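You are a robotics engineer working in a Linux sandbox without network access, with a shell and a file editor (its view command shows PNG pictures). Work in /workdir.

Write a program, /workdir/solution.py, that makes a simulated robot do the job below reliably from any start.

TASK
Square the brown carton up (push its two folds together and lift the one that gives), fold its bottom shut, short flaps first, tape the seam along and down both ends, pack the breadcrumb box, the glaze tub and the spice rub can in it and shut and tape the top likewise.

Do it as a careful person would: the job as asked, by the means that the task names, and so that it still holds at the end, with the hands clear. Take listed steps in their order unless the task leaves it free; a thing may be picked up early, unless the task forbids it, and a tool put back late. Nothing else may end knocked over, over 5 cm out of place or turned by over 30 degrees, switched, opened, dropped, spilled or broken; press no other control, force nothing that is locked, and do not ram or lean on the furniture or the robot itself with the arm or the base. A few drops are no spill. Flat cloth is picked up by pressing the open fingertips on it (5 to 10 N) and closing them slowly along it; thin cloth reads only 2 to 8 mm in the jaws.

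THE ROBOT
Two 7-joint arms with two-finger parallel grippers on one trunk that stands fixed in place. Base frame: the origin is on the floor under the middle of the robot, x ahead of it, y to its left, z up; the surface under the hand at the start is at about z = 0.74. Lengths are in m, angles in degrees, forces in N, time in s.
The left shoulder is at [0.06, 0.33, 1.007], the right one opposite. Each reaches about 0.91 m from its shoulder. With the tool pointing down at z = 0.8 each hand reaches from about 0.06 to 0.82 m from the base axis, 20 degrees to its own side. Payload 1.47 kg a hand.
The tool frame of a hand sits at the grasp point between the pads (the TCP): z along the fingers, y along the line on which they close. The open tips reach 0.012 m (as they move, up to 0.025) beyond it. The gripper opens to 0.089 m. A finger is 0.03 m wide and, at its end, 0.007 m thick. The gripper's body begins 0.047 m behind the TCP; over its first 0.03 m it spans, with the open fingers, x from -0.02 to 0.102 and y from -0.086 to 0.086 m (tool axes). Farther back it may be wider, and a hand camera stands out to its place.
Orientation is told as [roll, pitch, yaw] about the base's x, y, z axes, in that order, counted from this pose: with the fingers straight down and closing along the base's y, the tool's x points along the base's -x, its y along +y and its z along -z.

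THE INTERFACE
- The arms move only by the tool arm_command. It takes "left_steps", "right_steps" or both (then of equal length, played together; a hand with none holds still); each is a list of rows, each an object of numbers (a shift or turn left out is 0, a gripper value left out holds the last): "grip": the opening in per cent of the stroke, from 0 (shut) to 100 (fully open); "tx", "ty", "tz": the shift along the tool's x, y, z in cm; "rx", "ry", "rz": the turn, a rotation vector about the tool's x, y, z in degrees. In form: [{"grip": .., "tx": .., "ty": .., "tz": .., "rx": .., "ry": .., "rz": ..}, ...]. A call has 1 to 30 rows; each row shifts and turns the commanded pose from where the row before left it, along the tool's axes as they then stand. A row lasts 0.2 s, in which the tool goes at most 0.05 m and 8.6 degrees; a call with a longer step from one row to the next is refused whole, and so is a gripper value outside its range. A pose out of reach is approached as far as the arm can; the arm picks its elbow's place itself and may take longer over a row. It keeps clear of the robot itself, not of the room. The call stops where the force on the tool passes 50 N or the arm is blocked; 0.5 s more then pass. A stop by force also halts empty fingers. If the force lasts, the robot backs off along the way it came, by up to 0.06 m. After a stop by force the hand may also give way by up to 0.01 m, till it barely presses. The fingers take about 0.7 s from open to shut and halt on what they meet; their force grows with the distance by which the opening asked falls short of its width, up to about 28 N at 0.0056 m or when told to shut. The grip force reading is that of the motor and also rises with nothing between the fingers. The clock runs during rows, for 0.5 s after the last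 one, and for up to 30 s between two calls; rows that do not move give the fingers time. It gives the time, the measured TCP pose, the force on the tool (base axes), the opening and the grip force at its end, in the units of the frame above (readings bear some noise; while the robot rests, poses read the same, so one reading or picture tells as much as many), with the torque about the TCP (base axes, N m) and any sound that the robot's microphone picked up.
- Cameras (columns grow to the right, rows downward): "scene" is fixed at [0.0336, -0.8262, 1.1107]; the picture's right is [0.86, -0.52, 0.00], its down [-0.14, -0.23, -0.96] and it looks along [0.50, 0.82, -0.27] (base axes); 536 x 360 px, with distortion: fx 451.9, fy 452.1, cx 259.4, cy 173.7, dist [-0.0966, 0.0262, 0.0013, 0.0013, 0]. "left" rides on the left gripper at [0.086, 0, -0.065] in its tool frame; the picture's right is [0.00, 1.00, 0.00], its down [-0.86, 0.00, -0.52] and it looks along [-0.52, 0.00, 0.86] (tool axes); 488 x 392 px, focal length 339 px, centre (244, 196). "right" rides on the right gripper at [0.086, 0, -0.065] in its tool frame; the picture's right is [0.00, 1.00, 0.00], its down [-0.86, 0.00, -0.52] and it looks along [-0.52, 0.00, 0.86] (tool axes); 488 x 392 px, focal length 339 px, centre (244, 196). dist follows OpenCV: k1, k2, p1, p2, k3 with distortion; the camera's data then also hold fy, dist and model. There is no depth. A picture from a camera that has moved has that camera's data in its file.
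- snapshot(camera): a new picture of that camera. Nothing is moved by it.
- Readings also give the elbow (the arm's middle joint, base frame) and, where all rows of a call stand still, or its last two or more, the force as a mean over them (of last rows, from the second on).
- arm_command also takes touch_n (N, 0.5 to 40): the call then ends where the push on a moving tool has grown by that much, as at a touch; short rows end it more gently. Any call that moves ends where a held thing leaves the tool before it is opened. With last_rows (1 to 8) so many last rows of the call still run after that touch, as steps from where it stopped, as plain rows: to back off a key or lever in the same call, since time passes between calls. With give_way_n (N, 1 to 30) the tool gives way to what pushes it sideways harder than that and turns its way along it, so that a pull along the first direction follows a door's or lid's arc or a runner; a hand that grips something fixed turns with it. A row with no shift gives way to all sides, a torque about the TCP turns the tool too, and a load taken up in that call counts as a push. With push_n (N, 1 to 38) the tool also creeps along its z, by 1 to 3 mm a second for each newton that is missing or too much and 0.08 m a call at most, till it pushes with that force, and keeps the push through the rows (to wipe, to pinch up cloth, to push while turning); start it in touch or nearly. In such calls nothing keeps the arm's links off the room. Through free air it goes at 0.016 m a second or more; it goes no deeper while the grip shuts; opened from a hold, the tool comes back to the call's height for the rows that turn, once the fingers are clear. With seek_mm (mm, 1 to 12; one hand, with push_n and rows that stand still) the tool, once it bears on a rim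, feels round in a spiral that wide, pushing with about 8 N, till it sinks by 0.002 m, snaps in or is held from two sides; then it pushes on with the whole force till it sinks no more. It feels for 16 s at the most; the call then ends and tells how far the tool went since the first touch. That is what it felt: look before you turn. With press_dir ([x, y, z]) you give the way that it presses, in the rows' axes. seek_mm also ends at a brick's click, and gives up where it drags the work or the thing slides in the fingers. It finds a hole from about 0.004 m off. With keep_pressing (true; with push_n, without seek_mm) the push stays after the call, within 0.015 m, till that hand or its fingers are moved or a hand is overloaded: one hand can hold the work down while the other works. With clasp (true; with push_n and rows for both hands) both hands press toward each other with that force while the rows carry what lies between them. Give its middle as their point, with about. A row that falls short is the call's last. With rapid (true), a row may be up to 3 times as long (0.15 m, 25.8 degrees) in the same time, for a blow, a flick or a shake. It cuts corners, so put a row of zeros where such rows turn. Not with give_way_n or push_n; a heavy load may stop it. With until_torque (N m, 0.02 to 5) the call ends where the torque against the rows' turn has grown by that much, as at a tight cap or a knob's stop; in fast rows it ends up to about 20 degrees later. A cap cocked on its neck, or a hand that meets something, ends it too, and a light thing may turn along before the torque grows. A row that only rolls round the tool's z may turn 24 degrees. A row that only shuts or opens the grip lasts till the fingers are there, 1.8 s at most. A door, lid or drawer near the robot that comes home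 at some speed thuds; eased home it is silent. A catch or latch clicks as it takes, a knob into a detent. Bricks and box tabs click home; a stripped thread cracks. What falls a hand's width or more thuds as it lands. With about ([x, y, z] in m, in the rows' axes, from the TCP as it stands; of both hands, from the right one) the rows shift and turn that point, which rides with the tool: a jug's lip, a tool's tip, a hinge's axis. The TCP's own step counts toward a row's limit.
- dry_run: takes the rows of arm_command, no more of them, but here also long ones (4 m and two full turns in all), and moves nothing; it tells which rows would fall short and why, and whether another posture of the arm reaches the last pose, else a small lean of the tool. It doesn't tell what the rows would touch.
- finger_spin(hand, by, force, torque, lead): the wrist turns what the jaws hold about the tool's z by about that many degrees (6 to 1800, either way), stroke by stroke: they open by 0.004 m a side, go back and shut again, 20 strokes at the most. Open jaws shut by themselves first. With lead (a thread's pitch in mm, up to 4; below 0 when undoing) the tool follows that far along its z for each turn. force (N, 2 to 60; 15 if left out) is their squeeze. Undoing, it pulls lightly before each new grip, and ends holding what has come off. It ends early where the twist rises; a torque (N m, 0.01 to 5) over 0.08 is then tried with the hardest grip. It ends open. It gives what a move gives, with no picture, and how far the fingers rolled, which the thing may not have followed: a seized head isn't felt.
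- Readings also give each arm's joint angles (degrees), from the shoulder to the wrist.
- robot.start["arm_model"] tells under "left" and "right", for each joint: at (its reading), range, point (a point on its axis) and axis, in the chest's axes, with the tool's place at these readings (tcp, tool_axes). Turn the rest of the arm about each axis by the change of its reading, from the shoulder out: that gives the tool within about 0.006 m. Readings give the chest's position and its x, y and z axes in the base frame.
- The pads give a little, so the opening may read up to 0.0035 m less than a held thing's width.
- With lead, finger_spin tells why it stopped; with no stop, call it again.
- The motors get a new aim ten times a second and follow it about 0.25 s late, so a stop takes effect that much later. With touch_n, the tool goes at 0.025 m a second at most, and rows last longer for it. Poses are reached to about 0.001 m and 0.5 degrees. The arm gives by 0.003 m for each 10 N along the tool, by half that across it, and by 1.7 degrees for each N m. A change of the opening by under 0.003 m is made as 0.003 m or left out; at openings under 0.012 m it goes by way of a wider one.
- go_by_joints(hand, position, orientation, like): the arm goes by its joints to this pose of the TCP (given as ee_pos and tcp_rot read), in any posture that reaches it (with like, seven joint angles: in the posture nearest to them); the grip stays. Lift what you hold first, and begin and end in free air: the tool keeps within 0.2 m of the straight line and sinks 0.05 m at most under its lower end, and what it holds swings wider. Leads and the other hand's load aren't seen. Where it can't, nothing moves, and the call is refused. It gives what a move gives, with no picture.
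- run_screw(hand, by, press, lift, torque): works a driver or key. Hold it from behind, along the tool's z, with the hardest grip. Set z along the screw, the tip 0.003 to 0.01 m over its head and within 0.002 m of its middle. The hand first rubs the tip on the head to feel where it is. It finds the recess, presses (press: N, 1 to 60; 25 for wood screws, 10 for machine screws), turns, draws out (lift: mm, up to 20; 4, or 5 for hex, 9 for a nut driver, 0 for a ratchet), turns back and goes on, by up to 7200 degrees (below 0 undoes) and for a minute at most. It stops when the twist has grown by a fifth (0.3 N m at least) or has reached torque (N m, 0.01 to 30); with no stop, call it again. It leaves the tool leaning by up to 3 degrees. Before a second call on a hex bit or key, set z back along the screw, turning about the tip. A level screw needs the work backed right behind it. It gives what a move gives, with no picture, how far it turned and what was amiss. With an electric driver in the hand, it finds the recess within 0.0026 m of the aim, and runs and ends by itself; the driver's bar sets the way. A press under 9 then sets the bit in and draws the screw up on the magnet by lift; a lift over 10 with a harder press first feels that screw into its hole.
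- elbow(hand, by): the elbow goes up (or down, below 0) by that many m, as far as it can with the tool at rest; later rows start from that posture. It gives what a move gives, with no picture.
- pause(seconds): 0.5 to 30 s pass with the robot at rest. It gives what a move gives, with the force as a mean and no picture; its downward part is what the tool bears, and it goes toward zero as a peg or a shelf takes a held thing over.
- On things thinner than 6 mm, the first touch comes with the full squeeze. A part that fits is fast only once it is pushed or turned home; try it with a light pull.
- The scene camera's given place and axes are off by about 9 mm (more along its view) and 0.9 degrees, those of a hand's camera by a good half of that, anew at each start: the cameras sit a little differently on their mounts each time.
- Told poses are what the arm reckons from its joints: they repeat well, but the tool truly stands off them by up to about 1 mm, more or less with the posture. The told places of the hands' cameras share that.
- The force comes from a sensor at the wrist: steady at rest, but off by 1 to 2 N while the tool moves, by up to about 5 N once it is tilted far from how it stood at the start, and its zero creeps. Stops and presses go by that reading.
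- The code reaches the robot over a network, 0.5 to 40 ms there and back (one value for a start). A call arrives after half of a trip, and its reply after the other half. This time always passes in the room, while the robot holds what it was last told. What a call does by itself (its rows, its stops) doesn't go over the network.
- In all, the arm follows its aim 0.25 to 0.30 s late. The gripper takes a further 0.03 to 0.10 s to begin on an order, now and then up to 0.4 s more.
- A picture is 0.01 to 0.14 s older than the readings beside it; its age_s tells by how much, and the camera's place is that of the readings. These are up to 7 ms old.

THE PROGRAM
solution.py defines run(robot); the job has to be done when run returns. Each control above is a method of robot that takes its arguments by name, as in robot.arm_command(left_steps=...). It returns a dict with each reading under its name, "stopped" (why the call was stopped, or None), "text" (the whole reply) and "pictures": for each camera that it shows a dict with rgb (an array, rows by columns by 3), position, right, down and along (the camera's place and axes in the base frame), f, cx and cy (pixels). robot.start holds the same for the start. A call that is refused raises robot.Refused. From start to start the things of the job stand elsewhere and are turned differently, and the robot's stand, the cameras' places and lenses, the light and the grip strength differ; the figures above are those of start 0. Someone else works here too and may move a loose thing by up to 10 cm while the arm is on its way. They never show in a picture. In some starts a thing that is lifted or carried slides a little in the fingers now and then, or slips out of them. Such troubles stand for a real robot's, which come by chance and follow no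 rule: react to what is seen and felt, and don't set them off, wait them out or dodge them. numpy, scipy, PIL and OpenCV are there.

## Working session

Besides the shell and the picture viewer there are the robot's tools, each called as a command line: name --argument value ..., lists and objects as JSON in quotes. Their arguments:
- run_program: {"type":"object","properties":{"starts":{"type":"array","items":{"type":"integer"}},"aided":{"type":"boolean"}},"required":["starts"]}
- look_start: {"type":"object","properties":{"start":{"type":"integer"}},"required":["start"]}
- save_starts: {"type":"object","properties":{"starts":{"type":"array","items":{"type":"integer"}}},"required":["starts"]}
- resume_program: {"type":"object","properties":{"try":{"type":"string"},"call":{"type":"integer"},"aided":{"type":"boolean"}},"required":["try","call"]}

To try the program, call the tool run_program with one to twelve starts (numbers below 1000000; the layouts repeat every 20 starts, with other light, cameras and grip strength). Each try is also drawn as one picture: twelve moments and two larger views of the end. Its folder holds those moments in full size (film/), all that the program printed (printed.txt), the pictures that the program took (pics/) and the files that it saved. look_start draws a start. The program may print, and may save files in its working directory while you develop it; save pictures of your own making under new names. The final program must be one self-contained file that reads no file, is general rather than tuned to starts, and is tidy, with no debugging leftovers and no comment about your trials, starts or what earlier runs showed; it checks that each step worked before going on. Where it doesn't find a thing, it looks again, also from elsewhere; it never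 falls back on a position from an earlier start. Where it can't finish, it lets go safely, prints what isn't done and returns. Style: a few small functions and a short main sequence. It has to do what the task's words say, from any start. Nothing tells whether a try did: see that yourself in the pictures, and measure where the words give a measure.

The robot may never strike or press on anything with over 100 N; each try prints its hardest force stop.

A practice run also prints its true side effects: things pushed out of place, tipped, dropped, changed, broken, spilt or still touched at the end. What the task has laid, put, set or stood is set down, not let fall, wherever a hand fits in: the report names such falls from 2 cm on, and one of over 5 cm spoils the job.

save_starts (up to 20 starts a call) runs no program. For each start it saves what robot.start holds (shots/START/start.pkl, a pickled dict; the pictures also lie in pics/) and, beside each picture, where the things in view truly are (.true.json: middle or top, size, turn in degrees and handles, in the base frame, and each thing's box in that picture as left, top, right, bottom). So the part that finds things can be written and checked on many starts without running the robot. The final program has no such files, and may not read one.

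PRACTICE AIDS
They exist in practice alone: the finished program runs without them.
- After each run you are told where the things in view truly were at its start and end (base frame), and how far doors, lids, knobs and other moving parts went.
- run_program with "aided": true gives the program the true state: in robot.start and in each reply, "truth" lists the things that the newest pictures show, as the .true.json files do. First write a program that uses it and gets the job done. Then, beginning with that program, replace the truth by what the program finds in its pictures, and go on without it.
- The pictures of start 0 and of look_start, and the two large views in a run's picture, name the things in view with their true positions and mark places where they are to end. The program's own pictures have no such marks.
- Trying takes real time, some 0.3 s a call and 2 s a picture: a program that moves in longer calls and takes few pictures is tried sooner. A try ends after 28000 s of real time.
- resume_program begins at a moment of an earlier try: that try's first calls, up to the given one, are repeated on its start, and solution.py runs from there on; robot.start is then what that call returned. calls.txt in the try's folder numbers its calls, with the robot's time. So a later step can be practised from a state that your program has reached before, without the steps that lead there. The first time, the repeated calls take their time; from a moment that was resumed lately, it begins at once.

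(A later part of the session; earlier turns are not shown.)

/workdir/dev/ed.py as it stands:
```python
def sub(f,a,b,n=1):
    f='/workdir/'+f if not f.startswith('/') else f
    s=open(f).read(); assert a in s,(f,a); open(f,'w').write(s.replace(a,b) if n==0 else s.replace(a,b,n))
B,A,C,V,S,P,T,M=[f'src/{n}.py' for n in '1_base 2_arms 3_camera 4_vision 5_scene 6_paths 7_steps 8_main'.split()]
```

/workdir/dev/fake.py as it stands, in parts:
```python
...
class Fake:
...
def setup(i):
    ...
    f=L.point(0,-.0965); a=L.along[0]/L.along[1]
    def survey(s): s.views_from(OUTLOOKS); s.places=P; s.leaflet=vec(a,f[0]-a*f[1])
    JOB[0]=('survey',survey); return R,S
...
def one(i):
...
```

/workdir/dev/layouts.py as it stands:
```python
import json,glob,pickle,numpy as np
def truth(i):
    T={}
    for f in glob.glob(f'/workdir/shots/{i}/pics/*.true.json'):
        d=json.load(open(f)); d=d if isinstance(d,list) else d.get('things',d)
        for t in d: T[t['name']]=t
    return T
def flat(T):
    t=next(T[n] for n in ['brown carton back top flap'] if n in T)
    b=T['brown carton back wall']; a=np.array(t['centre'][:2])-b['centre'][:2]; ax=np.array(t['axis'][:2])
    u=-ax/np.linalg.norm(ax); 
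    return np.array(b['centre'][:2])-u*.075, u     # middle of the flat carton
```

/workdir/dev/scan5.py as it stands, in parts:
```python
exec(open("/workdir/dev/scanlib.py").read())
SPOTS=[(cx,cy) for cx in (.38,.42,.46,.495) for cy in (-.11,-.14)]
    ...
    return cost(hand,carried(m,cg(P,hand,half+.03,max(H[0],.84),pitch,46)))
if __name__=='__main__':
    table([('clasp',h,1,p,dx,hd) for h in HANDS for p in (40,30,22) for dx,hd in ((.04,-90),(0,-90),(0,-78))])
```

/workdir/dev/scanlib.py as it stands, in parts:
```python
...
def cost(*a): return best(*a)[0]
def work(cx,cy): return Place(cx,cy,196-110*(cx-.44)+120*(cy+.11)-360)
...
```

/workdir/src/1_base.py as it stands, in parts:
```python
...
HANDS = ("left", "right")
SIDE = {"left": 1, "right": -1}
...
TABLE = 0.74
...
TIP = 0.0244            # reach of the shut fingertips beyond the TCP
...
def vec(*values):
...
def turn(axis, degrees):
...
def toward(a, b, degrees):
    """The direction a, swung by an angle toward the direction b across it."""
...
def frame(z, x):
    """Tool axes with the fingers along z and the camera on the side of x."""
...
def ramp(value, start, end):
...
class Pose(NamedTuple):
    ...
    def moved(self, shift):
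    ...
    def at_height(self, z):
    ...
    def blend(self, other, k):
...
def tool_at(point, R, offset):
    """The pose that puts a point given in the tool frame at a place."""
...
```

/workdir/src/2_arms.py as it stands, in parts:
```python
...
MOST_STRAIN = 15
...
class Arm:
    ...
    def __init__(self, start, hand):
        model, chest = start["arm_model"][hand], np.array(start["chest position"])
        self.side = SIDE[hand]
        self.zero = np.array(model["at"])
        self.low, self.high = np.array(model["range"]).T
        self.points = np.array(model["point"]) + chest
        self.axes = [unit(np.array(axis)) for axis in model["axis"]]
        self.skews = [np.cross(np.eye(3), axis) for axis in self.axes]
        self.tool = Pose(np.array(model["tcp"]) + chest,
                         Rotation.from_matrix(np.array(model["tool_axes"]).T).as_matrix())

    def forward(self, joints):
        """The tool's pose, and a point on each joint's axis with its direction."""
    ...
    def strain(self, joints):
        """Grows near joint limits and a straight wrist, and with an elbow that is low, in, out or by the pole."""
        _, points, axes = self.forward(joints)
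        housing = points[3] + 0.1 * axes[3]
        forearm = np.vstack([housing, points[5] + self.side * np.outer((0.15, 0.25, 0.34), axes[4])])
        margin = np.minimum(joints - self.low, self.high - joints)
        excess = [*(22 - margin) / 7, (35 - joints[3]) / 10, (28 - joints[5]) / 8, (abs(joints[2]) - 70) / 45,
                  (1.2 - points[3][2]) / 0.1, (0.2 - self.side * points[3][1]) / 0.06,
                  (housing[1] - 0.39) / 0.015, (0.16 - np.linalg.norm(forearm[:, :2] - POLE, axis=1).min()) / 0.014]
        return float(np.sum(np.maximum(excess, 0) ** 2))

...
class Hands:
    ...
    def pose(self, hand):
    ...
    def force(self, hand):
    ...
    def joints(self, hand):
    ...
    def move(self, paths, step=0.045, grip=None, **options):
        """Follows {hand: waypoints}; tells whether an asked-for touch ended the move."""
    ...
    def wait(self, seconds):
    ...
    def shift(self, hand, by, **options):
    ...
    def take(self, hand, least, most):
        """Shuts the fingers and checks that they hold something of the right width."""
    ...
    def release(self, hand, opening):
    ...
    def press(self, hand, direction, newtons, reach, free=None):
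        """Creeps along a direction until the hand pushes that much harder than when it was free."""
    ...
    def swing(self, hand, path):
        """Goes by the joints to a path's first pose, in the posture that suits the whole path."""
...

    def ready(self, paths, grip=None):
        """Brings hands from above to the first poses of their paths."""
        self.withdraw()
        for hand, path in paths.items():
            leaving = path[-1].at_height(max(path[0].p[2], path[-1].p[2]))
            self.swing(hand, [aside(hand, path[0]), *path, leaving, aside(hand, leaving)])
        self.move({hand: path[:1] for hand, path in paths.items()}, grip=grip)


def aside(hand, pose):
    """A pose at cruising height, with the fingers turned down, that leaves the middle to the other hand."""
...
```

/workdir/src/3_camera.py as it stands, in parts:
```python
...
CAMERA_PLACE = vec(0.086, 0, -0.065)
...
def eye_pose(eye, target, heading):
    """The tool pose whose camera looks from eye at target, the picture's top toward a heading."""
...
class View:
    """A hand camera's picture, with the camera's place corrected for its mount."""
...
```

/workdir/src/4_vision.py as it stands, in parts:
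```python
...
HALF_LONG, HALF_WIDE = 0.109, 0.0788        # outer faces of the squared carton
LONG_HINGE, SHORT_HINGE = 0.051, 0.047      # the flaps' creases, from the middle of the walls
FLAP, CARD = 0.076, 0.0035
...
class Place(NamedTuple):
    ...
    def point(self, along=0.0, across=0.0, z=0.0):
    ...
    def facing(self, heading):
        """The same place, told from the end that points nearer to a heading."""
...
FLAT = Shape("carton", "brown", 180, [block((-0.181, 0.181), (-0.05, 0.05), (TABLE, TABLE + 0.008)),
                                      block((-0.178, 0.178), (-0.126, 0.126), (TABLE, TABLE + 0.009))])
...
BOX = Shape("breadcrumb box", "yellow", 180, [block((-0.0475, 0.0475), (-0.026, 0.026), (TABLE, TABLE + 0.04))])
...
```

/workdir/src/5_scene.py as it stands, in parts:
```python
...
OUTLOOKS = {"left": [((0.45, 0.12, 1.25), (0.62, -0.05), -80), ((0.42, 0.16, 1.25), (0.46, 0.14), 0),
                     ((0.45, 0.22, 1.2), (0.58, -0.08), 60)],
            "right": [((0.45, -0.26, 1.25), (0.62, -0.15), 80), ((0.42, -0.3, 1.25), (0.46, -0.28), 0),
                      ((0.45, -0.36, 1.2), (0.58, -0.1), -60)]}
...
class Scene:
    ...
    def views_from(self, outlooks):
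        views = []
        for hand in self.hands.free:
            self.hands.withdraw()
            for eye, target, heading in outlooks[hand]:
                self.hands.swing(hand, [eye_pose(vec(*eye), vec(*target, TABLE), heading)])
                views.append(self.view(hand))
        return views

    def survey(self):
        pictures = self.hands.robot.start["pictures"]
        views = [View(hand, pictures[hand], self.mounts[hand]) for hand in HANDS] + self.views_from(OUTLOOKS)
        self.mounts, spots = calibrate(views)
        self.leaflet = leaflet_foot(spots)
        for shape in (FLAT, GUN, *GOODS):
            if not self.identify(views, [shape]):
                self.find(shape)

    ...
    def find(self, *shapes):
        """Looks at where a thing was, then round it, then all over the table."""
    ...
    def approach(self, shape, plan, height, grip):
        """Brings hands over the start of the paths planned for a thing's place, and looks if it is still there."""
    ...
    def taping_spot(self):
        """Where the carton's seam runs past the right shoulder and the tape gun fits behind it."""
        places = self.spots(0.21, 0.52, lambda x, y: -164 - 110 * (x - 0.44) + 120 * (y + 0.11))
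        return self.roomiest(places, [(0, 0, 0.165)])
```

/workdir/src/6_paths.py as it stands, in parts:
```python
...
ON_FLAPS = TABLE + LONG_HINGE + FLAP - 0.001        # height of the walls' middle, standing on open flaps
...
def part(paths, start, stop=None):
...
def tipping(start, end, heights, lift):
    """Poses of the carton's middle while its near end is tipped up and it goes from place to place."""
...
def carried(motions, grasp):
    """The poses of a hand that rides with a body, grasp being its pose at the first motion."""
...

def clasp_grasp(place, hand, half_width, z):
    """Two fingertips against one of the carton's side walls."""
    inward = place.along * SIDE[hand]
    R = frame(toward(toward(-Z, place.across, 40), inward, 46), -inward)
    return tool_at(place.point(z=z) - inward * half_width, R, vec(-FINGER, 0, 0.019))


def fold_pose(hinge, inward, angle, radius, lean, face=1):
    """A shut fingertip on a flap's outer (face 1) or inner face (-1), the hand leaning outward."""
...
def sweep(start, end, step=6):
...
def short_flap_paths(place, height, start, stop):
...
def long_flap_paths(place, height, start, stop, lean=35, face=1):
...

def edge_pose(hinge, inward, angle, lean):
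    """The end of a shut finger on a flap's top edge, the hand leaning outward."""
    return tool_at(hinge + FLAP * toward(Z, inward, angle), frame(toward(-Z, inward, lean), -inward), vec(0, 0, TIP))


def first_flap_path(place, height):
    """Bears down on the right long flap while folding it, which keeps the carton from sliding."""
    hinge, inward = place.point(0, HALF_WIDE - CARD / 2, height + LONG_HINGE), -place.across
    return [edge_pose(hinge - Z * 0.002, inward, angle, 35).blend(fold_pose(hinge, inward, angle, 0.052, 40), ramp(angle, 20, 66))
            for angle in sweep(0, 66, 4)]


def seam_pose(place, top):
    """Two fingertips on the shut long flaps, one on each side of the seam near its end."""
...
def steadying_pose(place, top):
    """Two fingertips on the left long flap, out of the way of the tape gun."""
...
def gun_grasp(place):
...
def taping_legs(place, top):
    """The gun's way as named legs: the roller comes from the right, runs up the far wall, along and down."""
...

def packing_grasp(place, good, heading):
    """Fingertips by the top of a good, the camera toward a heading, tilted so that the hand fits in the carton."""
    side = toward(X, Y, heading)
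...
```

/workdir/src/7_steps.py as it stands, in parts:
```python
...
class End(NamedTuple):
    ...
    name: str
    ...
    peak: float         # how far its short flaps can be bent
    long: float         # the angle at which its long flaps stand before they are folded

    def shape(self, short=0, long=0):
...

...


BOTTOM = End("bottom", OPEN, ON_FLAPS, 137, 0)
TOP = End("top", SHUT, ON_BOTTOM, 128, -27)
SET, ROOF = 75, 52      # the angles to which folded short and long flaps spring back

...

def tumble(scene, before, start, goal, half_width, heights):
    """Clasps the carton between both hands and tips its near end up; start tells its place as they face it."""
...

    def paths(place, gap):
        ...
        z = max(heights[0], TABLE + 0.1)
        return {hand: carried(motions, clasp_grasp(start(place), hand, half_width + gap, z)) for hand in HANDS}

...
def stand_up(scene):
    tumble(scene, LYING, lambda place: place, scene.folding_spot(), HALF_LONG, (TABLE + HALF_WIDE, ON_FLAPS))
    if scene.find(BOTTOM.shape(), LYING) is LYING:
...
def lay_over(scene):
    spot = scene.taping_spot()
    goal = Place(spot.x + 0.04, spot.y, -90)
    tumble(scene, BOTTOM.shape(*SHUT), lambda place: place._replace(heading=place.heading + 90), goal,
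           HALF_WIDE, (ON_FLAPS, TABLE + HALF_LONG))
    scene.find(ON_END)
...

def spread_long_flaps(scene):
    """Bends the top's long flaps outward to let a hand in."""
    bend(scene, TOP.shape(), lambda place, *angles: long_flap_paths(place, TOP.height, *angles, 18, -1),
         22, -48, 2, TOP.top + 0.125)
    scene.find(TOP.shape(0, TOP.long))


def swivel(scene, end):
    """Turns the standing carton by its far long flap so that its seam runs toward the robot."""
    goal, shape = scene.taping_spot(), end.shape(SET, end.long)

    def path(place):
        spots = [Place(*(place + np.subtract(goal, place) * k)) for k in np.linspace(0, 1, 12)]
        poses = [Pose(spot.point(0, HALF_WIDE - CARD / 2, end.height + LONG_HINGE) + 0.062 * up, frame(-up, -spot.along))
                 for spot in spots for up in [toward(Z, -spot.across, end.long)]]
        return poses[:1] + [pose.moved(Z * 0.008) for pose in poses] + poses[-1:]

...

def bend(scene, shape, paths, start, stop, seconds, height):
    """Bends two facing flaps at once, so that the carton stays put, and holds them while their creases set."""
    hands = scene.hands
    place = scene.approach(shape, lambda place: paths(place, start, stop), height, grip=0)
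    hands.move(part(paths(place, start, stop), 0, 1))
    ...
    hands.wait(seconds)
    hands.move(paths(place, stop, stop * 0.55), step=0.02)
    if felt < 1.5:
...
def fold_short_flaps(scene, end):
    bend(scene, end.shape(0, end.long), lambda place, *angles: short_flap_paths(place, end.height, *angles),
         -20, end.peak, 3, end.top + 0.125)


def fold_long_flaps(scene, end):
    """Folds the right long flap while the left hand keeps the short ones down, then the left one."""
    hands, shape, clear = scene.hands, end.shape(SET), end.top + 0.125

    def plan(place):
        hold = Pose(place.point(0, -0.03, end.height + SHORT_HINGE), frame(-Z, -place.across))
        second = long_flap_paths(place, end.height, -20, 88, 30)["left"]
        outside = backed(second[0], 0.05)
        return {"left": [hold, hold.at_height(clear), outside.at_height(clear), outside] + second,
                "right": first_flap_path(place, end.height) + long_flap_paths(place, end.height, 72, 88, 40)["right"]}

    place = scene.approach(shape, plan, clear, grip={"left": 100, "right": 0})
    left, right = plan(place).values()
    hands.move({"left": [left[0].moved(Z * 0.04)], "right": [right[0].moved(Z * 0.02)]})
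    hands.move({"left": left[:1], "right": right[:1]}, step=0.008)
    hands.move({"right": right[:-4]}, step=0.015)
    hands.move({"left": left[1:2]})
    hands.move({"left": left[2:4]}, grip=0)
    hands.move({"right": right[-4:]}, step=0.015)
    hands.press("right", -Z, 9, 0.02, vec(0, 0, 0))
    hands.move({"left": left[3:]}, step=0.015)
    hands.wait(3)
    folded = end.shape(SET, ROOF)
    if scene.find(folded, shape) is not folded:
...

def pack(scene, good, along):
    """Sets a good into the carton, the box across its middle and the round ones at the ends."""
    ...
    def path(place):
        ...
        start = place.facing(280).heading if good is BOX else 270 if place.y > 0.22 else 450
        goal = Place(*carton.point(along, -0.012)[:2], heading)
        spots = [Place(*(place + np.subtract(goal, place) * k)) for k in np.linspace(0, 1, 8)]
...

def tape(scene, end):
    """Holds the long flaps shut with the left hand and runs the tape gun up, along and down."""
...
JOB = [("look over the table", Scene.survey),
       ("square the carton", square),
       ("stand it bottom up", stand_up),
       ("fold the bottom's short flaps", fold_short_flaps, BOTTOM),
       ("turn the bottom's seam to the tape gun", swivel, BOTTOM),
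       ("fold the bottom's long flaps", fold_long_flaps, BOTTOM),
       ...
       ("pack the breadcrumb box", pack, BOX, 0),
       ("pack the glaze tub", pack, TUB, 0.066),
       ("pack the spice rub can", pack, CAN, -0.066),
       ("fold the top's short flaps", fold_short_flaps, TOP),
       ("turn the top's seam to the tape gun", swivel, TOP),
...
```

```bash
cd /workdir; python3 - <<'E'
exec(open('/workdir/dev/ed.py').read())
sub(A,'''                         Rotation.from_matrix(np.array(model["tool_axes"]).T).as_matrix())
''','''                         Rotation.from_matrix(np.array(model["tool_axes"]).T).as_matrix())
        self.wall = max(0.425, (self.points[3] + 0.1 * self.axes[3])[1])    # how far left an elbow is known to be free
''')
sub(A,"(housing[1] - 0.39) / 0.015,","(housing[1] + 0.025 - self.wall) / 0.009,")
sub(P,'''def clasp_grasp(place, hand, half_width, z):''','''def clasp_grasp(place, hand, half_width, z, pitch):''')
sub(P,"toward(-Z, place.across, 40), inward, 46)","toward(-Z, place.across, pitch), inward, 46)")
sub(T,'''def tumble(scene, before, start, goal, half_width, heights):''','''def tumble(scene, before, start, goal, half_width, heights, pitches):''')
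sub(T,'''        return {hand: carried(motions, clasp_grasp(start(place), hand, half_width + gap, z)) for hand in HANDS}''',
'''        return {hand: carried(motions, clasp_grasp(start(place), hand, half_width + gap, z, pitch))
                for hand, pitch in zip(HANDS, pitches)}''')
sub(T,"HALF_LONG, (TABLE + HALF_WIDE, ON_FLAPS))","HALF_LONG, (TABLE + HALF_WIDE, ON_FLAPS), (40, 40))")
sub(T,"HALF_WIDE, (ON_FLAPS, TABLE + HALF_LONG))","HALF_WIDE, (ON_FLAPS, TABLE + HALF_LONG), (24, 42))")
sub(S,"self.spots(0.21, 0.52, lambda","self.spots(0.21, 0.495, lambda")

# long flaps: the left hand folds the first one
sub(P,'''def edge_pose(hinge, inward, angle, lean):
    """The end of a shut finger on a flap's top edge, the hand leaning outward."""
    return tool_at(hinge + FLAP * toward(Z, inward, angle), frame(toward(-Z, inward, lean), -inward), vec(0, 0, TIP))


def first_flap_path(place, height):
    """Bears down on the right long flap while folding it, which keeps the carton from sliding."""
    hinge, inward = place.point(0, HALF_WIDE - CARD / 2, height + LONG_HINGE), -place.across
    return [edge_pose(hinge - Z * 0.002, inward, angle, 35).blend(fold_pose(hinge, inward, angle, 0.052, 40), ramp(angle, 20, 66))
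            for angle in sweep(0, 66, 4)]
''','''def edge_flap_path(place, height, hand, angles):
    """Folds a long flap by bearing down on its top edge, which keeps the carton from sliding, then on its face."""
    inward, roll = place.across * SIDE[hand], 30 * (hand == "left")
    hinge = place.point(z=height + LONG_HINGE) - inward * (HALF_WIDE - CARD / 2)
    poses = []
    for angle in angles:
        on_face = fold_pose(hinge, inward, angle, 0.052, 38)
        on_edge = tool_at(hinge + FLAP * toward(Z, inward, angle) - Z * 0.002, on_face.R, vec(0, 0, TIP))
        poses.append(Pose(on_edge.blend(on_face, ramp(angle, 20, 66)).p, on_face.R @ turn(Z, roll)))
    return poses
''')
s=open('/workdir/'+T).read()
a=s.index('def fold_long_flaps'); b=s.index('    folded = end.shape(SET, ROOF)')
s=s[:a]+'''def fold_long_flaps(scene, end):
    """Folds the left long flap while the right hand keeps the short ones down, then the right one."""
    hands, shape, clear = scene.hands, end.shape(SET), end.top + 0.125

    def plan(place):
        hold = Pose(place.point(0, 0.03, end.height + SHORT_HINGE), frame(-Z, place.across))
        paths = {hand: edge_flap_path(place, end.height, hand, range(0, 89, 4)) for hand in HANDS}
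        paths["right"][:0] = [hold, hold.at_height(clear), paths["right"][0].at_height(clear)]
        return paths

    paths = plan(scene.approach(shape, plan, clear, grip={"left": 0, "right": 100}))
    left, right = paths["left"], paths["right"]
    hands.move({"left": [left[0].moved(Z * 0.02)], "right": [right[0].moved(Z * 0.04)]})
    free = hands.force("left")
    hands.move(part(paths, 0, 1), step=0.008)
    hands.move({"left": left[:17]}, step=0.015)
    hands.move({"right": right[1:2]})
    hands.move({"right": [right[2], right[3].moved(Z * 0.01)]}, grip=0)
    hands.move({"left": left[17:]}, step=0.015)
    hands.press("left", -Z, 10, 0.02, free)
    hands.move({"right": right[3:]}, step=0.015)
    hands.wait(3)
'''+s[b:]
a=s.index('def spread_long_flaps'); b=s.index('def swivel')
s=s[:a]+'''def spread_long_flaps(scene):
    """Bends the top's long flaps outward to let a hand in."""
    bend(scene, TOP.shape(), lambda place, *angles: long_flap_paths(place, TOP.height, *angles, 18, -1), 22, -48, 2, TOP)
    scene.find(TOP.shape(0, SPREAD))


def raise_long_flaps(scene):
    bend(scene, TOP.shape(0, SPREAD), lambda place, *angles: long_flap_paths(place, TOP.height, *angles, 20),
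         SPREAD - 20, 22, 2, TOP)


'''+s[b:]
open('/workdir/'+T,'w').write(s)
sub(T,"    long: float         # the angle at which its long flaps stand before they are folded\n","")
sub(T,'ON_FLAPS, 137, 0)','ON_FLAPS, 137)'); sub(T,'ON_BOTTOM, 128, -27)','ON_BOTTOM, 128)')
sub(T,"SET, ROOF = 75, 52      # the angles to which folded short and long flaps spring back","SET, ROOF, SPREAD = 75, 50, -27     # where flaps spring back to: folded short, folded long and spread long ones")
sub(T,"end.shape(SET, end.long)","end.shape(SET)")
sub(T,'''        poses = [Pose(spot.point(0, HALF_WIDE - CARD / 2, end.height + LONG_HINGE) + 0.062 * up, frame(-up, -spot.along))
                 for spot in spots for up in [toward(Z, -spot.across, end.long)]]
''','''        poses = [Pose(spot.point(0, HALF_WIDE - CARD / 2, end.top + 0.06), frame(-Z, -spot.along)) for spot in spots]
''')
sub(T,"def bend(scene, shape, paths, start, stop, seconds, height):","def bend(scene, shape, paths, start, stop, seconds, end):")
sub(T,"paths(place, start, stop), height, grip=0)","paths(place, start, stop), end.top + 0.125, grip=0)")
sub(T,'''end.shape(0, end.long), lambda place, *angles: short_flap_paths(place, end.height, *angles),
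         -20, end.peak, 3, end.top + 0.125)''','''end.shape(), lambda place, *angles: short_flap_paths(place, end.height, *angles), -20, end.peak, 3, end)''')
sub(T,"hands.move(paths(place, stop, stop * 0.55), step=0.02)","hands.move(paths(place, stop, stop + 0.4 * (start - stop)), step=0.02)")
sub(T,"carton.point(along, -0.012)","carton.point(along)")
sub(M,'''       ("fold the top's short flaps"''','''       ("raise the top's long flaps", raise_long_flaps),
       ("fold the top's short flaps"''')
E
time V=1 LIM=6 python3 dev/fake.py 2>&1 | grep -v "^   0[lr]" | cut -c1-220
```

```text
 0
 1
 2
   7l 7 rows lay_over:113>find:77>views_from:42>withdraw:219 p=[0.43 0.02 0.98] q=[-10  28  27 103  51  93 122] elbow y=0.34 z=1.24 out=0.432
   16l 10 rows tape:287>shift:192>move:164 p=[ 0.38 -0.03  0.92] q=[ 99 -13 -48 148  54   4 107] elbow y=0.35 z=1.30 out=0.415 t=558
 3
 4
     [pack the breadcrumb box: the left arm has no posture for its next path]
   11l 8 rows pack:233>approach:88>ready:245>withdraw:219 p=[0.47 0.44 0.97] q=[-22  -9   7 126   1  63 164] elbow y=0.33 z=1.30 out=0.422 t=535
 5 S=0.42 -0.16 F=0.40 -0.14 W=0.43 -0.11 -163
   2l 9 rows stand_up:103>tumble:97>move:164 p=[0.42 0.02 0.87] q=[-21  33  42 116  41  68 106] elbow y=0.37 z=1.23 out=0.458
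   7l 10 rows lay_over:111>tumble:91>move:164 p=[ 0.4  -0.01  0.87] q=[-29   5  73 139 170  11 -29] elbow y=0.31 z=1.30 out=0.376 t=556
 6
 7
   15l 15 rows fold_long_flaps:212>shift:192>move:164 p=[ 0.36 -0.07  0.87] q=[-41 -44  91 140 105  44  61] elbow y=0.15 z=1.22 out=0.200
   16l 7 rows tape:278>move:164 p=[ 0.36 -0.03  0.9 ] q=[ 62  -7  -8 147  81   7  89] elbow y=0.32 z=1.30 out=0.379 t=559
 8 S=0.40 -0.11 F=0.38 -0.11 W=0.41 -0.11 -161
   7l 12 rows lay_over:113>find:77>views_from:42>withdraw:219 p=[0.45 0.02 0.98] q=[ -8  31  25  99  50  95 123] elbow y=0.34 z=1.23 out=0.431
   11l 7 rows pack:234>move:164 p=[0.51 0.28 0.79] q=[ -4  16  13 129 -25  39 -61] elbow y=0.33 z=1.27 out=0.425 t=554
 9
10
   2l 7 rows stand_up:103>tumble:87>approach:88>ready:249 p=[0.37 0.05 0.97] q=[ 21 -30  23 158  95  20  34] elbow y=0.35 z=1.28 out=0.422
   7l 13 rows lay_over:113>find:77>views_from:42>withdraw:219 p=[0.42 0.02 0.94] q=[-10  30  27 108  50  89 117] elbow y=0.34 z=1.24 out=0.432
     [pack the breadcrumb box: the left arm has no posture for its next path]
   11l 12 rows pack:234>move:164 p=[0.41 0.37 0.79] q=[-26   0  23 152 -24  30 -71] elbow y=0.33 z=1.30 out=0.431
   15l 13 rows fold_long_flaps:212>shift:192>move:164 p=[ 0.36 -0.07  0.87] q=[-41 -44  92 140 105  44  61] elbow y=0.16 z=1.22 out=0.202
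   16l 7 rows tape:279>shift:192>move:164 p=[ 0.38 -0.05  0.87] q=[ 39   4  16 138 101   7  69] elbow y=0.27 z=1.30 out=0.330 t=543
11
12
     [tape the bottom: the right arm has no posture for its next path] t=447
13
multiprocessing.pool.RemoteTraceback: 
"""
Traceback (most recent call last):
  File "/workdir/dev/fake.py", line 63, in one
    if n==0: o+=' S=%.2f %.2f F=%.2f %.2f W=%.2f %.2f %.0f'%(*S.squaring_spot()[:2],*S.folding_spot()[:2],*S.taping_spot())
                                                              ~~~~~~~~~~~~~~~^^
  File "/workdir/src/5_scene.py", line 118, in squaring_spot
    return self.roomiest(self.spots(0.22, 0.52, lambda x, y: -90), wanted)
                         ~~~~~~~~~~^^^^^^^^^^^^^^^^^^^^^^^^^^^^^^
  File "/workdir/src/5_scene.py", line 112, in spots
    spots = [(min(farthest, np.polyval(self.leaflet, y) - gap), y) for y in ys]
                            ~~~~~~~~~~^^^^^^^^^^^^^^^^^
TypeError: iteration over a 0-d array
"""

The above exception was the direct cause of the following exception:

Traceback (most recent call last):
  File "/workdir/dev/fake.py", line 67, in <module>
    for r in Pool(2).imap(one,[int(a) for a in sys.argv[1:]] or range(20)): print(r,flush=True)
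             ~~~~~~~~~~~~^^^^^^^^^^^^^^^^^^^^^^^^^^^^^^^^^^^^^^^^^^^^^^^^^
TypeError: iteration over a 0-d arrayTraceback (most recent call last):
  File "<stdin>", line 92, in <module>
  File "<string>", line 3, in sub
AssertionError: ('/workdir/src/8_main.py', '       ("fold the top\'s short flaps"')

real	1m38.160s
user	3m14.549s
sys	0m0.173s
```

```bash
cd /workdir; python3 - <<'E'
exec(open('/workdir/dev/ed.py').read())
sub(T,'''       ("fold the top's short flaps"''','''       ("raise the top's long flaps", raise_long_flaps),
       ("fold the top's short flaps"''')
sub(T,"Place(spot.x + 0.04, spot.y, -90)","Place(spot.x + 0.04, max(spot.y - 0.025, -0.15), -90)")
E
cat > dev/scan6.py <<'E'
exec(open("/workdir/dev/scanlib.py").read())
A['left'].wall=.425
def tasks(P):
    o=[]
    for end in (BOTTOM,TOP):
        o.append(cost('left',edge_flap_path(P,end.height,'left',range(0,89,11)),end.top+.125))
        o.append(cost('left',[seam_pose(P,end.top)],end.top+.1))
        st=steadying_pose(P,end.top); o.append(cost('left',[st.moved(Z*.06-P.across*.06),st],end.top+.06))
        g=gun_grasp(Place(P.x+.02,-.43,20)); o.append(cost('right',[g,g.at_height(1)]+sum(taping_legs(P,end.top).values(),[])+[g.at_height(1),g],.89))
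    Q=P._replace(heading=P.heading+90); m=tipping(Q,Place(P.x+.04,max(P.y-.025,-.15),-90),(ON_FLAPS,TABLE+.109),.02)[::2]
    o.append(cost('left',carried(m,clasp_grasp(Q,'left',.079+.025,ON_FLAPS,24))))
    return o
def one(a):
    x,y,dh=a; P=work(x,y); P=P._replace(heading=P.heading+dh)
    return f'{x} {y} {P.heading:.0f}: '+' '.join('%4.0f'%c for c in tasks(P))
if __name__=='__main__':
    print('                 B:flap seam stdy tape T:flap seam stdy tape  lay')
    for r in Pool(2).imap(one,[(x,y,dh) for x in (.38,.43,.495) for y in (-.11,-.15,-.19) for dh in (0,-8,8)]): print(r,flush=True)
E
time python3 dev/scan6.py
```

```text
                 B:flap seam stdy tape T:flap seam stdy tape  lay
0.38 -0.11 -157:    0    0    0    0    3    0    7    1    4
0.38 -0.11 -165:    0    0    0    4    1    0    3    4    3
0.38 -0.11 -149:    0    0    1    0   14    0    5    0   10
0.38 -0.15 -162:    0    0    2    1    0    0    2    1    4
0.38 -0.15 -170:    0    0    1    4    2    0    2    5    3
0.38 -0.15 -154:    1    0    4    0   11    0    3    0   12
0.38 -0.19 -167:    0    0    2    1    1    0    1    1    6
0.38 -0.19 -175:    0    0    0    4    1    0    0    5    5
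0.38 -0.19 -159:    2    0    2    0    7    1    1    0  inf
0.43 -0.11 -163:    0    0    1    0    1    0    2    0    7
0.43 -0.11 -171:    0    0    0    4    0    0    0    4    2
0.43 -0.11 -155:    1    0    2    0    2    0    1    0    7
0.43 -0.15 -168:    0    0    0    0    1    0    1    1    7
0.43 -0.15 -176:    0    0    0    5    0    0    0    5    2
0.43 -0.15 -160:    0    0    1    0    1    0    1    0    9
0.43 -0.19 -172:    0    0    0    1    0    0    0    1    6
0.43 -0.19 -180:    0    0    0    5    0    0    0    5    2
0.43 -0.19 -164:    1    0    1    0    1    0    1    0   12
0.495 -0.11 -170:    0    0    0    0    0    0    0    0    2
0.495 -0.11 -178:    0    0    0    3    0    0    0    3    1
0.495 -0.11 -162:    0    0    0  inf    0    0    0  inf    3
0.495 -0.15 -175:    0    0    0    0    0    0    0    0    1
0.495 -0.15 -183:    0    0    0    4    0    0    0    5    1
0.495 -0.15 -167:    0    0    0  inf    0    0    0  inf    4
0.495 -0.19 -180:    0    0    0    1    0    0    0    1    1
0.495 -0.19 -188:    0    0    0    6    0    0    0    6    1
0.495 -0.19 -172:    0    0    0  inf    0    0    0    1    5
real	0m40.274s
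user	1m17.466s
sys	0m0.125s
```

```bash
cd /workdir; python3 - <<'E'
exec(open('/workdir/dev/ed.py').read())
sub(S,"-164 - 110 * (x - 0.44) + 120 * (y + 0.11)","-167 - 90 * (x - 0.44) + 100 * (y + 0.11)")
s=open('/workdir/'+P).read()
s=s[:s.index('def packing_grasp')]+'''def packing_path(good, place, heading, goal):
    """From a good's top over the flaps into the carton; the hand is tilted so that it fits in there.

    The headings are those of the hand's camera."""
    poses, start = [], place._replace(heading=heading)
    for k in np.linspace(0, 1, 8):
        spot = Place(*(start + np.subtract(goal, start) * k))
        R = frame(toward(-Z, spot.along, 14 if good is BOX else -12), spot.along)
        poses.append(tool_at(spot.point(z=good.solids[0][:, 2].max() - 0.012), R, vec(0, 0, 0.02)))
    return [poses[0], *(pose.moved(Z * 0.2) for pose in poses), poses[-1].moved(Z * 0.02)]
'''
open('/workdir/'+P,'w').write(s.replace('\n\n\n\ndef','\n\n\ndef'))
s=open('/workdir/'+T).read()
a=s.index('def pack('); b=s.index('def tape(')
s=s[:a]+'''def pack(scene, good, along, camera):
    """Sets a good into the carton at a spot along it, with the hand's camera at an angle to that way."""
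    hands, carton, seen = scene.hands, scene.places[FLAT.name], scene.places[good.name]
    goal = Place(*carton.point(along)[:2], carton.heading + camera)

    def path(place, heading):
        return packing_path(good, place, place.facing(heading).heading if good is BOX else heading, goal)

    def effort(heading):
        poses = path(seen, heading)
        lens = poses[0].p + poses[0].R @ CAMERA_PLACE - carton.point()
        cramped = abs(lens @ carton.along) < HALF_LONG + 0.035 and abs(lens @ carton.across) < HALF_WIDE + 0.07
        return hands.effort("left", [poses[1]] + poses) + MOST_STRAIN * cramped

    heading = min((360, 270, 430), key=effort)
    poses = path(scene.approach(good, lambda place: {"left": path(place, heading)}, TABLE + 0.13, grip=85), heading)
    hands.move({"left": poses[:1]}, step=0.02)
    hands.take("left", 0.044, 0.058)
    hands.move({"left": poses[1:-1]}, step=0.035)
    hands.move({"left": poses[-1:]}, step=0.02)
    hands.shift("left", -Z * 0.018, step=0.003, touch_n=2.5)
    hands.release("left", 68)
    hands.move({"left": poses[-2:-1]}, step=0.03)
    del scene.places[good.name]


'''+s[b:]
open('/workdir/'+T,'w').write(s)
sub(T,"BOX, 0)","BOX, 0, 450)"); sub(T,"TUB, 0.066)","TUB, 0.066, 540)"); sub(T,"CAN, -0.066)","CAN, -0.066, 360)")
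sub(A,'''    def ready(self, paths, grip=None):''','''    def effort(self, hand, path):
        postures = self.arms[hand].postures(round_trip(hand, path), self.joints(hand))
        return postures[0][0] if postures else np.inf

    def ready(self, paths, grip=None):''')
sub(A,'''            leaving = path[-1].at_height(max(path[0].p[2], path[-1].p[2]))
            self.swing(hand, [aside(hand, path[0]), *path, leaving, aside(hand, leaving)])
''','''            self.swing(hand, round_trip(hand, path))
''')
open('/workdir/'+A,'a').write('''

def round_trip(hand, path):
    leaving = path[-1].at_height(max(path[0].p[2], path[-1].p[2]))
    return [aside(hand, path[0]), *path, leaving, aside(hand, leaving)]
''')
E
python3 - <<'E'
import sys; sys.path.insert(0,'/workdir/dev')
from fake import *
R,S=setup(14); print(R.q)
for h in HANDS:
    A=S.hands.arms[h]; print(h,A.strain(R.q[h]),A.wall)
try: JOB[0][1](S)
except Trouble: traceback.print_exc(limit=-3); print(R.q,R.P['left'].p,R.P['right'].p)
E
```

```text
{'left': array([  35.4,  -32.1,  -17.9,  128. ,   -9.5,   83. , -158.8]), 'right': array([  -7.4,   16.6,   38.6,   97.8,  -11. ,   69.4, -146.1])}
left 8.359131291416604 0.5015924188402299
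right 0.0 0.425
{'left': array([  36.19615201,  -23.73590861,  -20.79983337,  119.81388633,
         -8.30756278,   82.59682136, -161.97725658]), 'right': array([ -22.73086597,   -4.87131863,   32.17166941,  102.91892795,
          2.61991704,   81.21012518, -171.07246017])} [0.42       0.26656052 1.08      ] [ 0.5  -0.28  1.08]Traceback (most recent call last):
  File "/workdir/src/2_arms.py", line 219, in withdraw
    self.move({hand: [pose.at_height(max(self.clear, pose.p[2])), aside(hand, pose)]
    ~~~~~~~~~^^^^^^^^^^^^^^^^^^^^^^^^^^^^^^^^^^^^^^^^^^^^^^^^^^^^^^^^^^^^^^^^^^^^^^^
               for hand, pose in self.aim.items()
               ^^^^^^^^^^^^^^^^^^^^^^^^^^^^^^^^^^
               if hand in self.free and np.linalg.norm(aside(hand, pose).p - pose.p) > 0.01})
               ^^^^^^^^^^^^^^^^^^^^^^^^^^^^^^^^^^^^^^^^^^^^^^^^^^^^^^^^^^^^^^^^^^^^^^^^^^^^^^
  File "/workdir/src/2_arms.py", line 164, in move
    stop = self.note(self.robot.arm_command(**steps, **options))
                     ~~~~~~~~~~~~~~~~~~~~~~^^^^^^^^^^^^^^^^^^^^
  File "/workdir/dev/fake.py", line 27, in arm_command
    if q is None: raise Trouble(f'{h} out of reach at {s.P[h].p.round(3)} q={s.q[h].round()}')
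                  ^^^^^^^^^^^^^^^^^^^^^^^^^^^^^^^^^^^^^^^^^^^^^^^^^^^^^^^^^^^^^^^^^^^^^^^^^^^^
fake.Trouble: right out of reach at [ 0.5  -0.28  1.08] q=[ -23.   -5.   32.  103.    3.   81. -171.]
```

```bash
cd /workdir; python3 - <<'E'
exec(open('/workdir/dev/ed.py').read())
sub(S,'''                self.hands.swing(hand, [eye_pose(vec(*eye), vec(*target, TABLE), heading)])
''','''                pose = eye_pose(vec(*eye), vec(*target, TABLE), heading)
                self.hands.swing(hand, [pose, aside(hand, pose)])
''')
sub(S,'''        views = [View(hand, pictures[hand], self.mounts[hand]) for hand in HANDS] + self.views_from(OUTLOOKS)
''','''        self.hands.swing("right", [Pose(vec(0.46, -0.28, 1.15), frame(-Z, -X - Y))])
        views = [View(hand, pictures[hand], self.mounts[hand]) for hand in HANDS] + self.views_from(OUTLOOKS)
''')
sub('dev/fake.py',"def survey(s): s.views_from","def survey(s): s.hands.swing('right', [Pose(vec(0.46, -0.28, 1.15), frame(-Z, -X - Y))]); s.views_from")
E
(V=1 LIM=6 python3 dev/fake.py 2>&1 | cut -c1-220 > tmp/fake.txt &) ; python3 dev/go.py from=038_start0:7 last=9 snap=7,8,9 rows=4 chunk=12
```

```text
resume 038_start0 call 260
```

resume_program --try "038_start0" --call 260 --aided true

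```text
start 0: the program ran to its end; ended at 417 s after 69 calls; force stops 0; side effects: none; picture: runs/041_start0/film.png
truly, at the start (base frame, m): brown carton middle [0.364, -0.026, 0.742], turned -80.0 degrees; breadcrumb box middle [0.248, 0.148, 0.76], turned 167.0 degrees; brown carton inside top [0.32, -0.034, 0.818], turned -80.0 degrees; glaze tub middle [0.482, 0.167, 0.761], turned 135.0 degrees; spice rub can middle [0.387, 0.211, 0.758], turned 71.0 degrees; brown carton back top flap middle [0.477, -0.159, 0.751], turned to 0.0 degrees (shut 90.0, open 0.0); brown carton back wall middle [0.389, -0.174, 0.751], turned to 178.0 degrees (shut 90.0, open 0.0); brown carton right top flap middle [0.478, -0.189, 0.744], turned to -0.0 degrees (shut 90.0, open 0.0); brown carton right wall middle [0.395, -0.204, 0.744], turned to 2.0 degrees (shut 90.0, open 0.0); brown carton left top flap middle [0.443, 0.018, 0.748], turned to 0.0 degrees (shut 90.0, open 0.0); brown carton front top flap middle [0.452, -0.011, 0.742], turned to 0.0 degrees (shut 90.0, open 0.0); brown carton back bottom flap middle [0.302, -0.189, 0.751], turned to 0.0 degrees (shut 90.0, open 0.0); brown carton left wall middle [0.359, 0.004, 0.748], turned to 2.0 degrees (shut 90.0, open 0.0); brown carton right bottom flap middle [0.311, -0.218, 0.744], turned to -0.0 degrees (shut 90.0, open 0.0); carton leaflet middle [0.703, -0.194, 0.873], turned -90.0 degrees; brown carton front bottom flap middle [0.277, -0.041, 0.742], turned to 0.0 degrees (shut 90.0, open 0.0)
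truly, at the end (base frame, m): brown carton middle [0.424, -0.111, 0.792], turned -90.0 degrees; breadcrumb box middle [0.248, 0.148, 0.76], turned 167.0 degrees; brown carton inside top [0.347, -0.111, 0.748], turned -90.0 degrees; glaze tub middle [0.482, 0.167, 0.761], turned 135.0 degrees; spice rub can middle [0.387, 0.211, 0.758], turned 71.0 degrees; brown carton right top flap middle [0.348, -0.221, 0.878], turned to -0.0 degrees (shut 90.0, open 0.0); brown carton left top flap middle [0.347, -0.007, 0.878], turned to 0.5 degrees (shut 90.0, open 0.0); brown carton back top flap middle [0.261, -0.117, 0.88], turned to -14.4 degrees (shut 90.0, open 0.0); brown carton front top flap middle [0.442, -0.111, 0.877], turned to -28.0 degrees (shut 90.0, open 0.0); brown carton right wall middle [0.348, -0.221, 0.793], turned to 87.5 degrees (shut 90.0, open 0.0); brown carton left wall middle [0.347, -0.007, 0.793], turned to 87.5 degrees (shut 90.0, open 0.0); brown carton back wall middle [0.271, -0.117, 0.793], turned to 92.5 degrees (shut 90.0, open 0.0); brown carton right bottom flap middle [0.346, -0.183, 0.746], turned to 89.9 degrees (shut 90.0, open 0.0); brown carton left bottom flap middle [0.349, -0.045, 0.746], turned to 89.9 degrees (shut 90.0, open 0.0)
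truly, parts that move: brown carton back top flap turns from 90 (shut) to 0 (open) degrees: 0 at the start, -31.2 to 0.8 on the way, -14.4 at the end; brown carton back wall turns from 90 (shut) to 0 (open) degrees: 178 at the start, 92.5 to 178 on the way, 92.5 at the end; brown carton right top flap turns from 90 (shut) to 0 (open) degrees: -0 at the start, -0 to -0 on the way, -0 at the end; brown carton right wall turns from 90 (shut) to 0 (open) degrees: 2 at the start, 2 to 87.5 on the way, 87.5 at the end; brown carton left top flap turns from 90 (shut) to 0 (open) degrees: 0 at the start, 0 to 0.5 on the way, 0.5 at the end; brown carton front top flap turns from 90 (shut) to 0 (open) degrees: 0 at the start, -54.1 to 0.2 on the way, -28 at the end; brown carton back bottom flap turns from 90 (shut) to 0 (open) degrees: 0 at the start, 0 to 90 on the way, 89.9 at the end; brown carton left wall turns from 90 (shut) to 0 (open) degrees: 2 at the start, 2 to 87.5 on the way, 87.5 at the end
```

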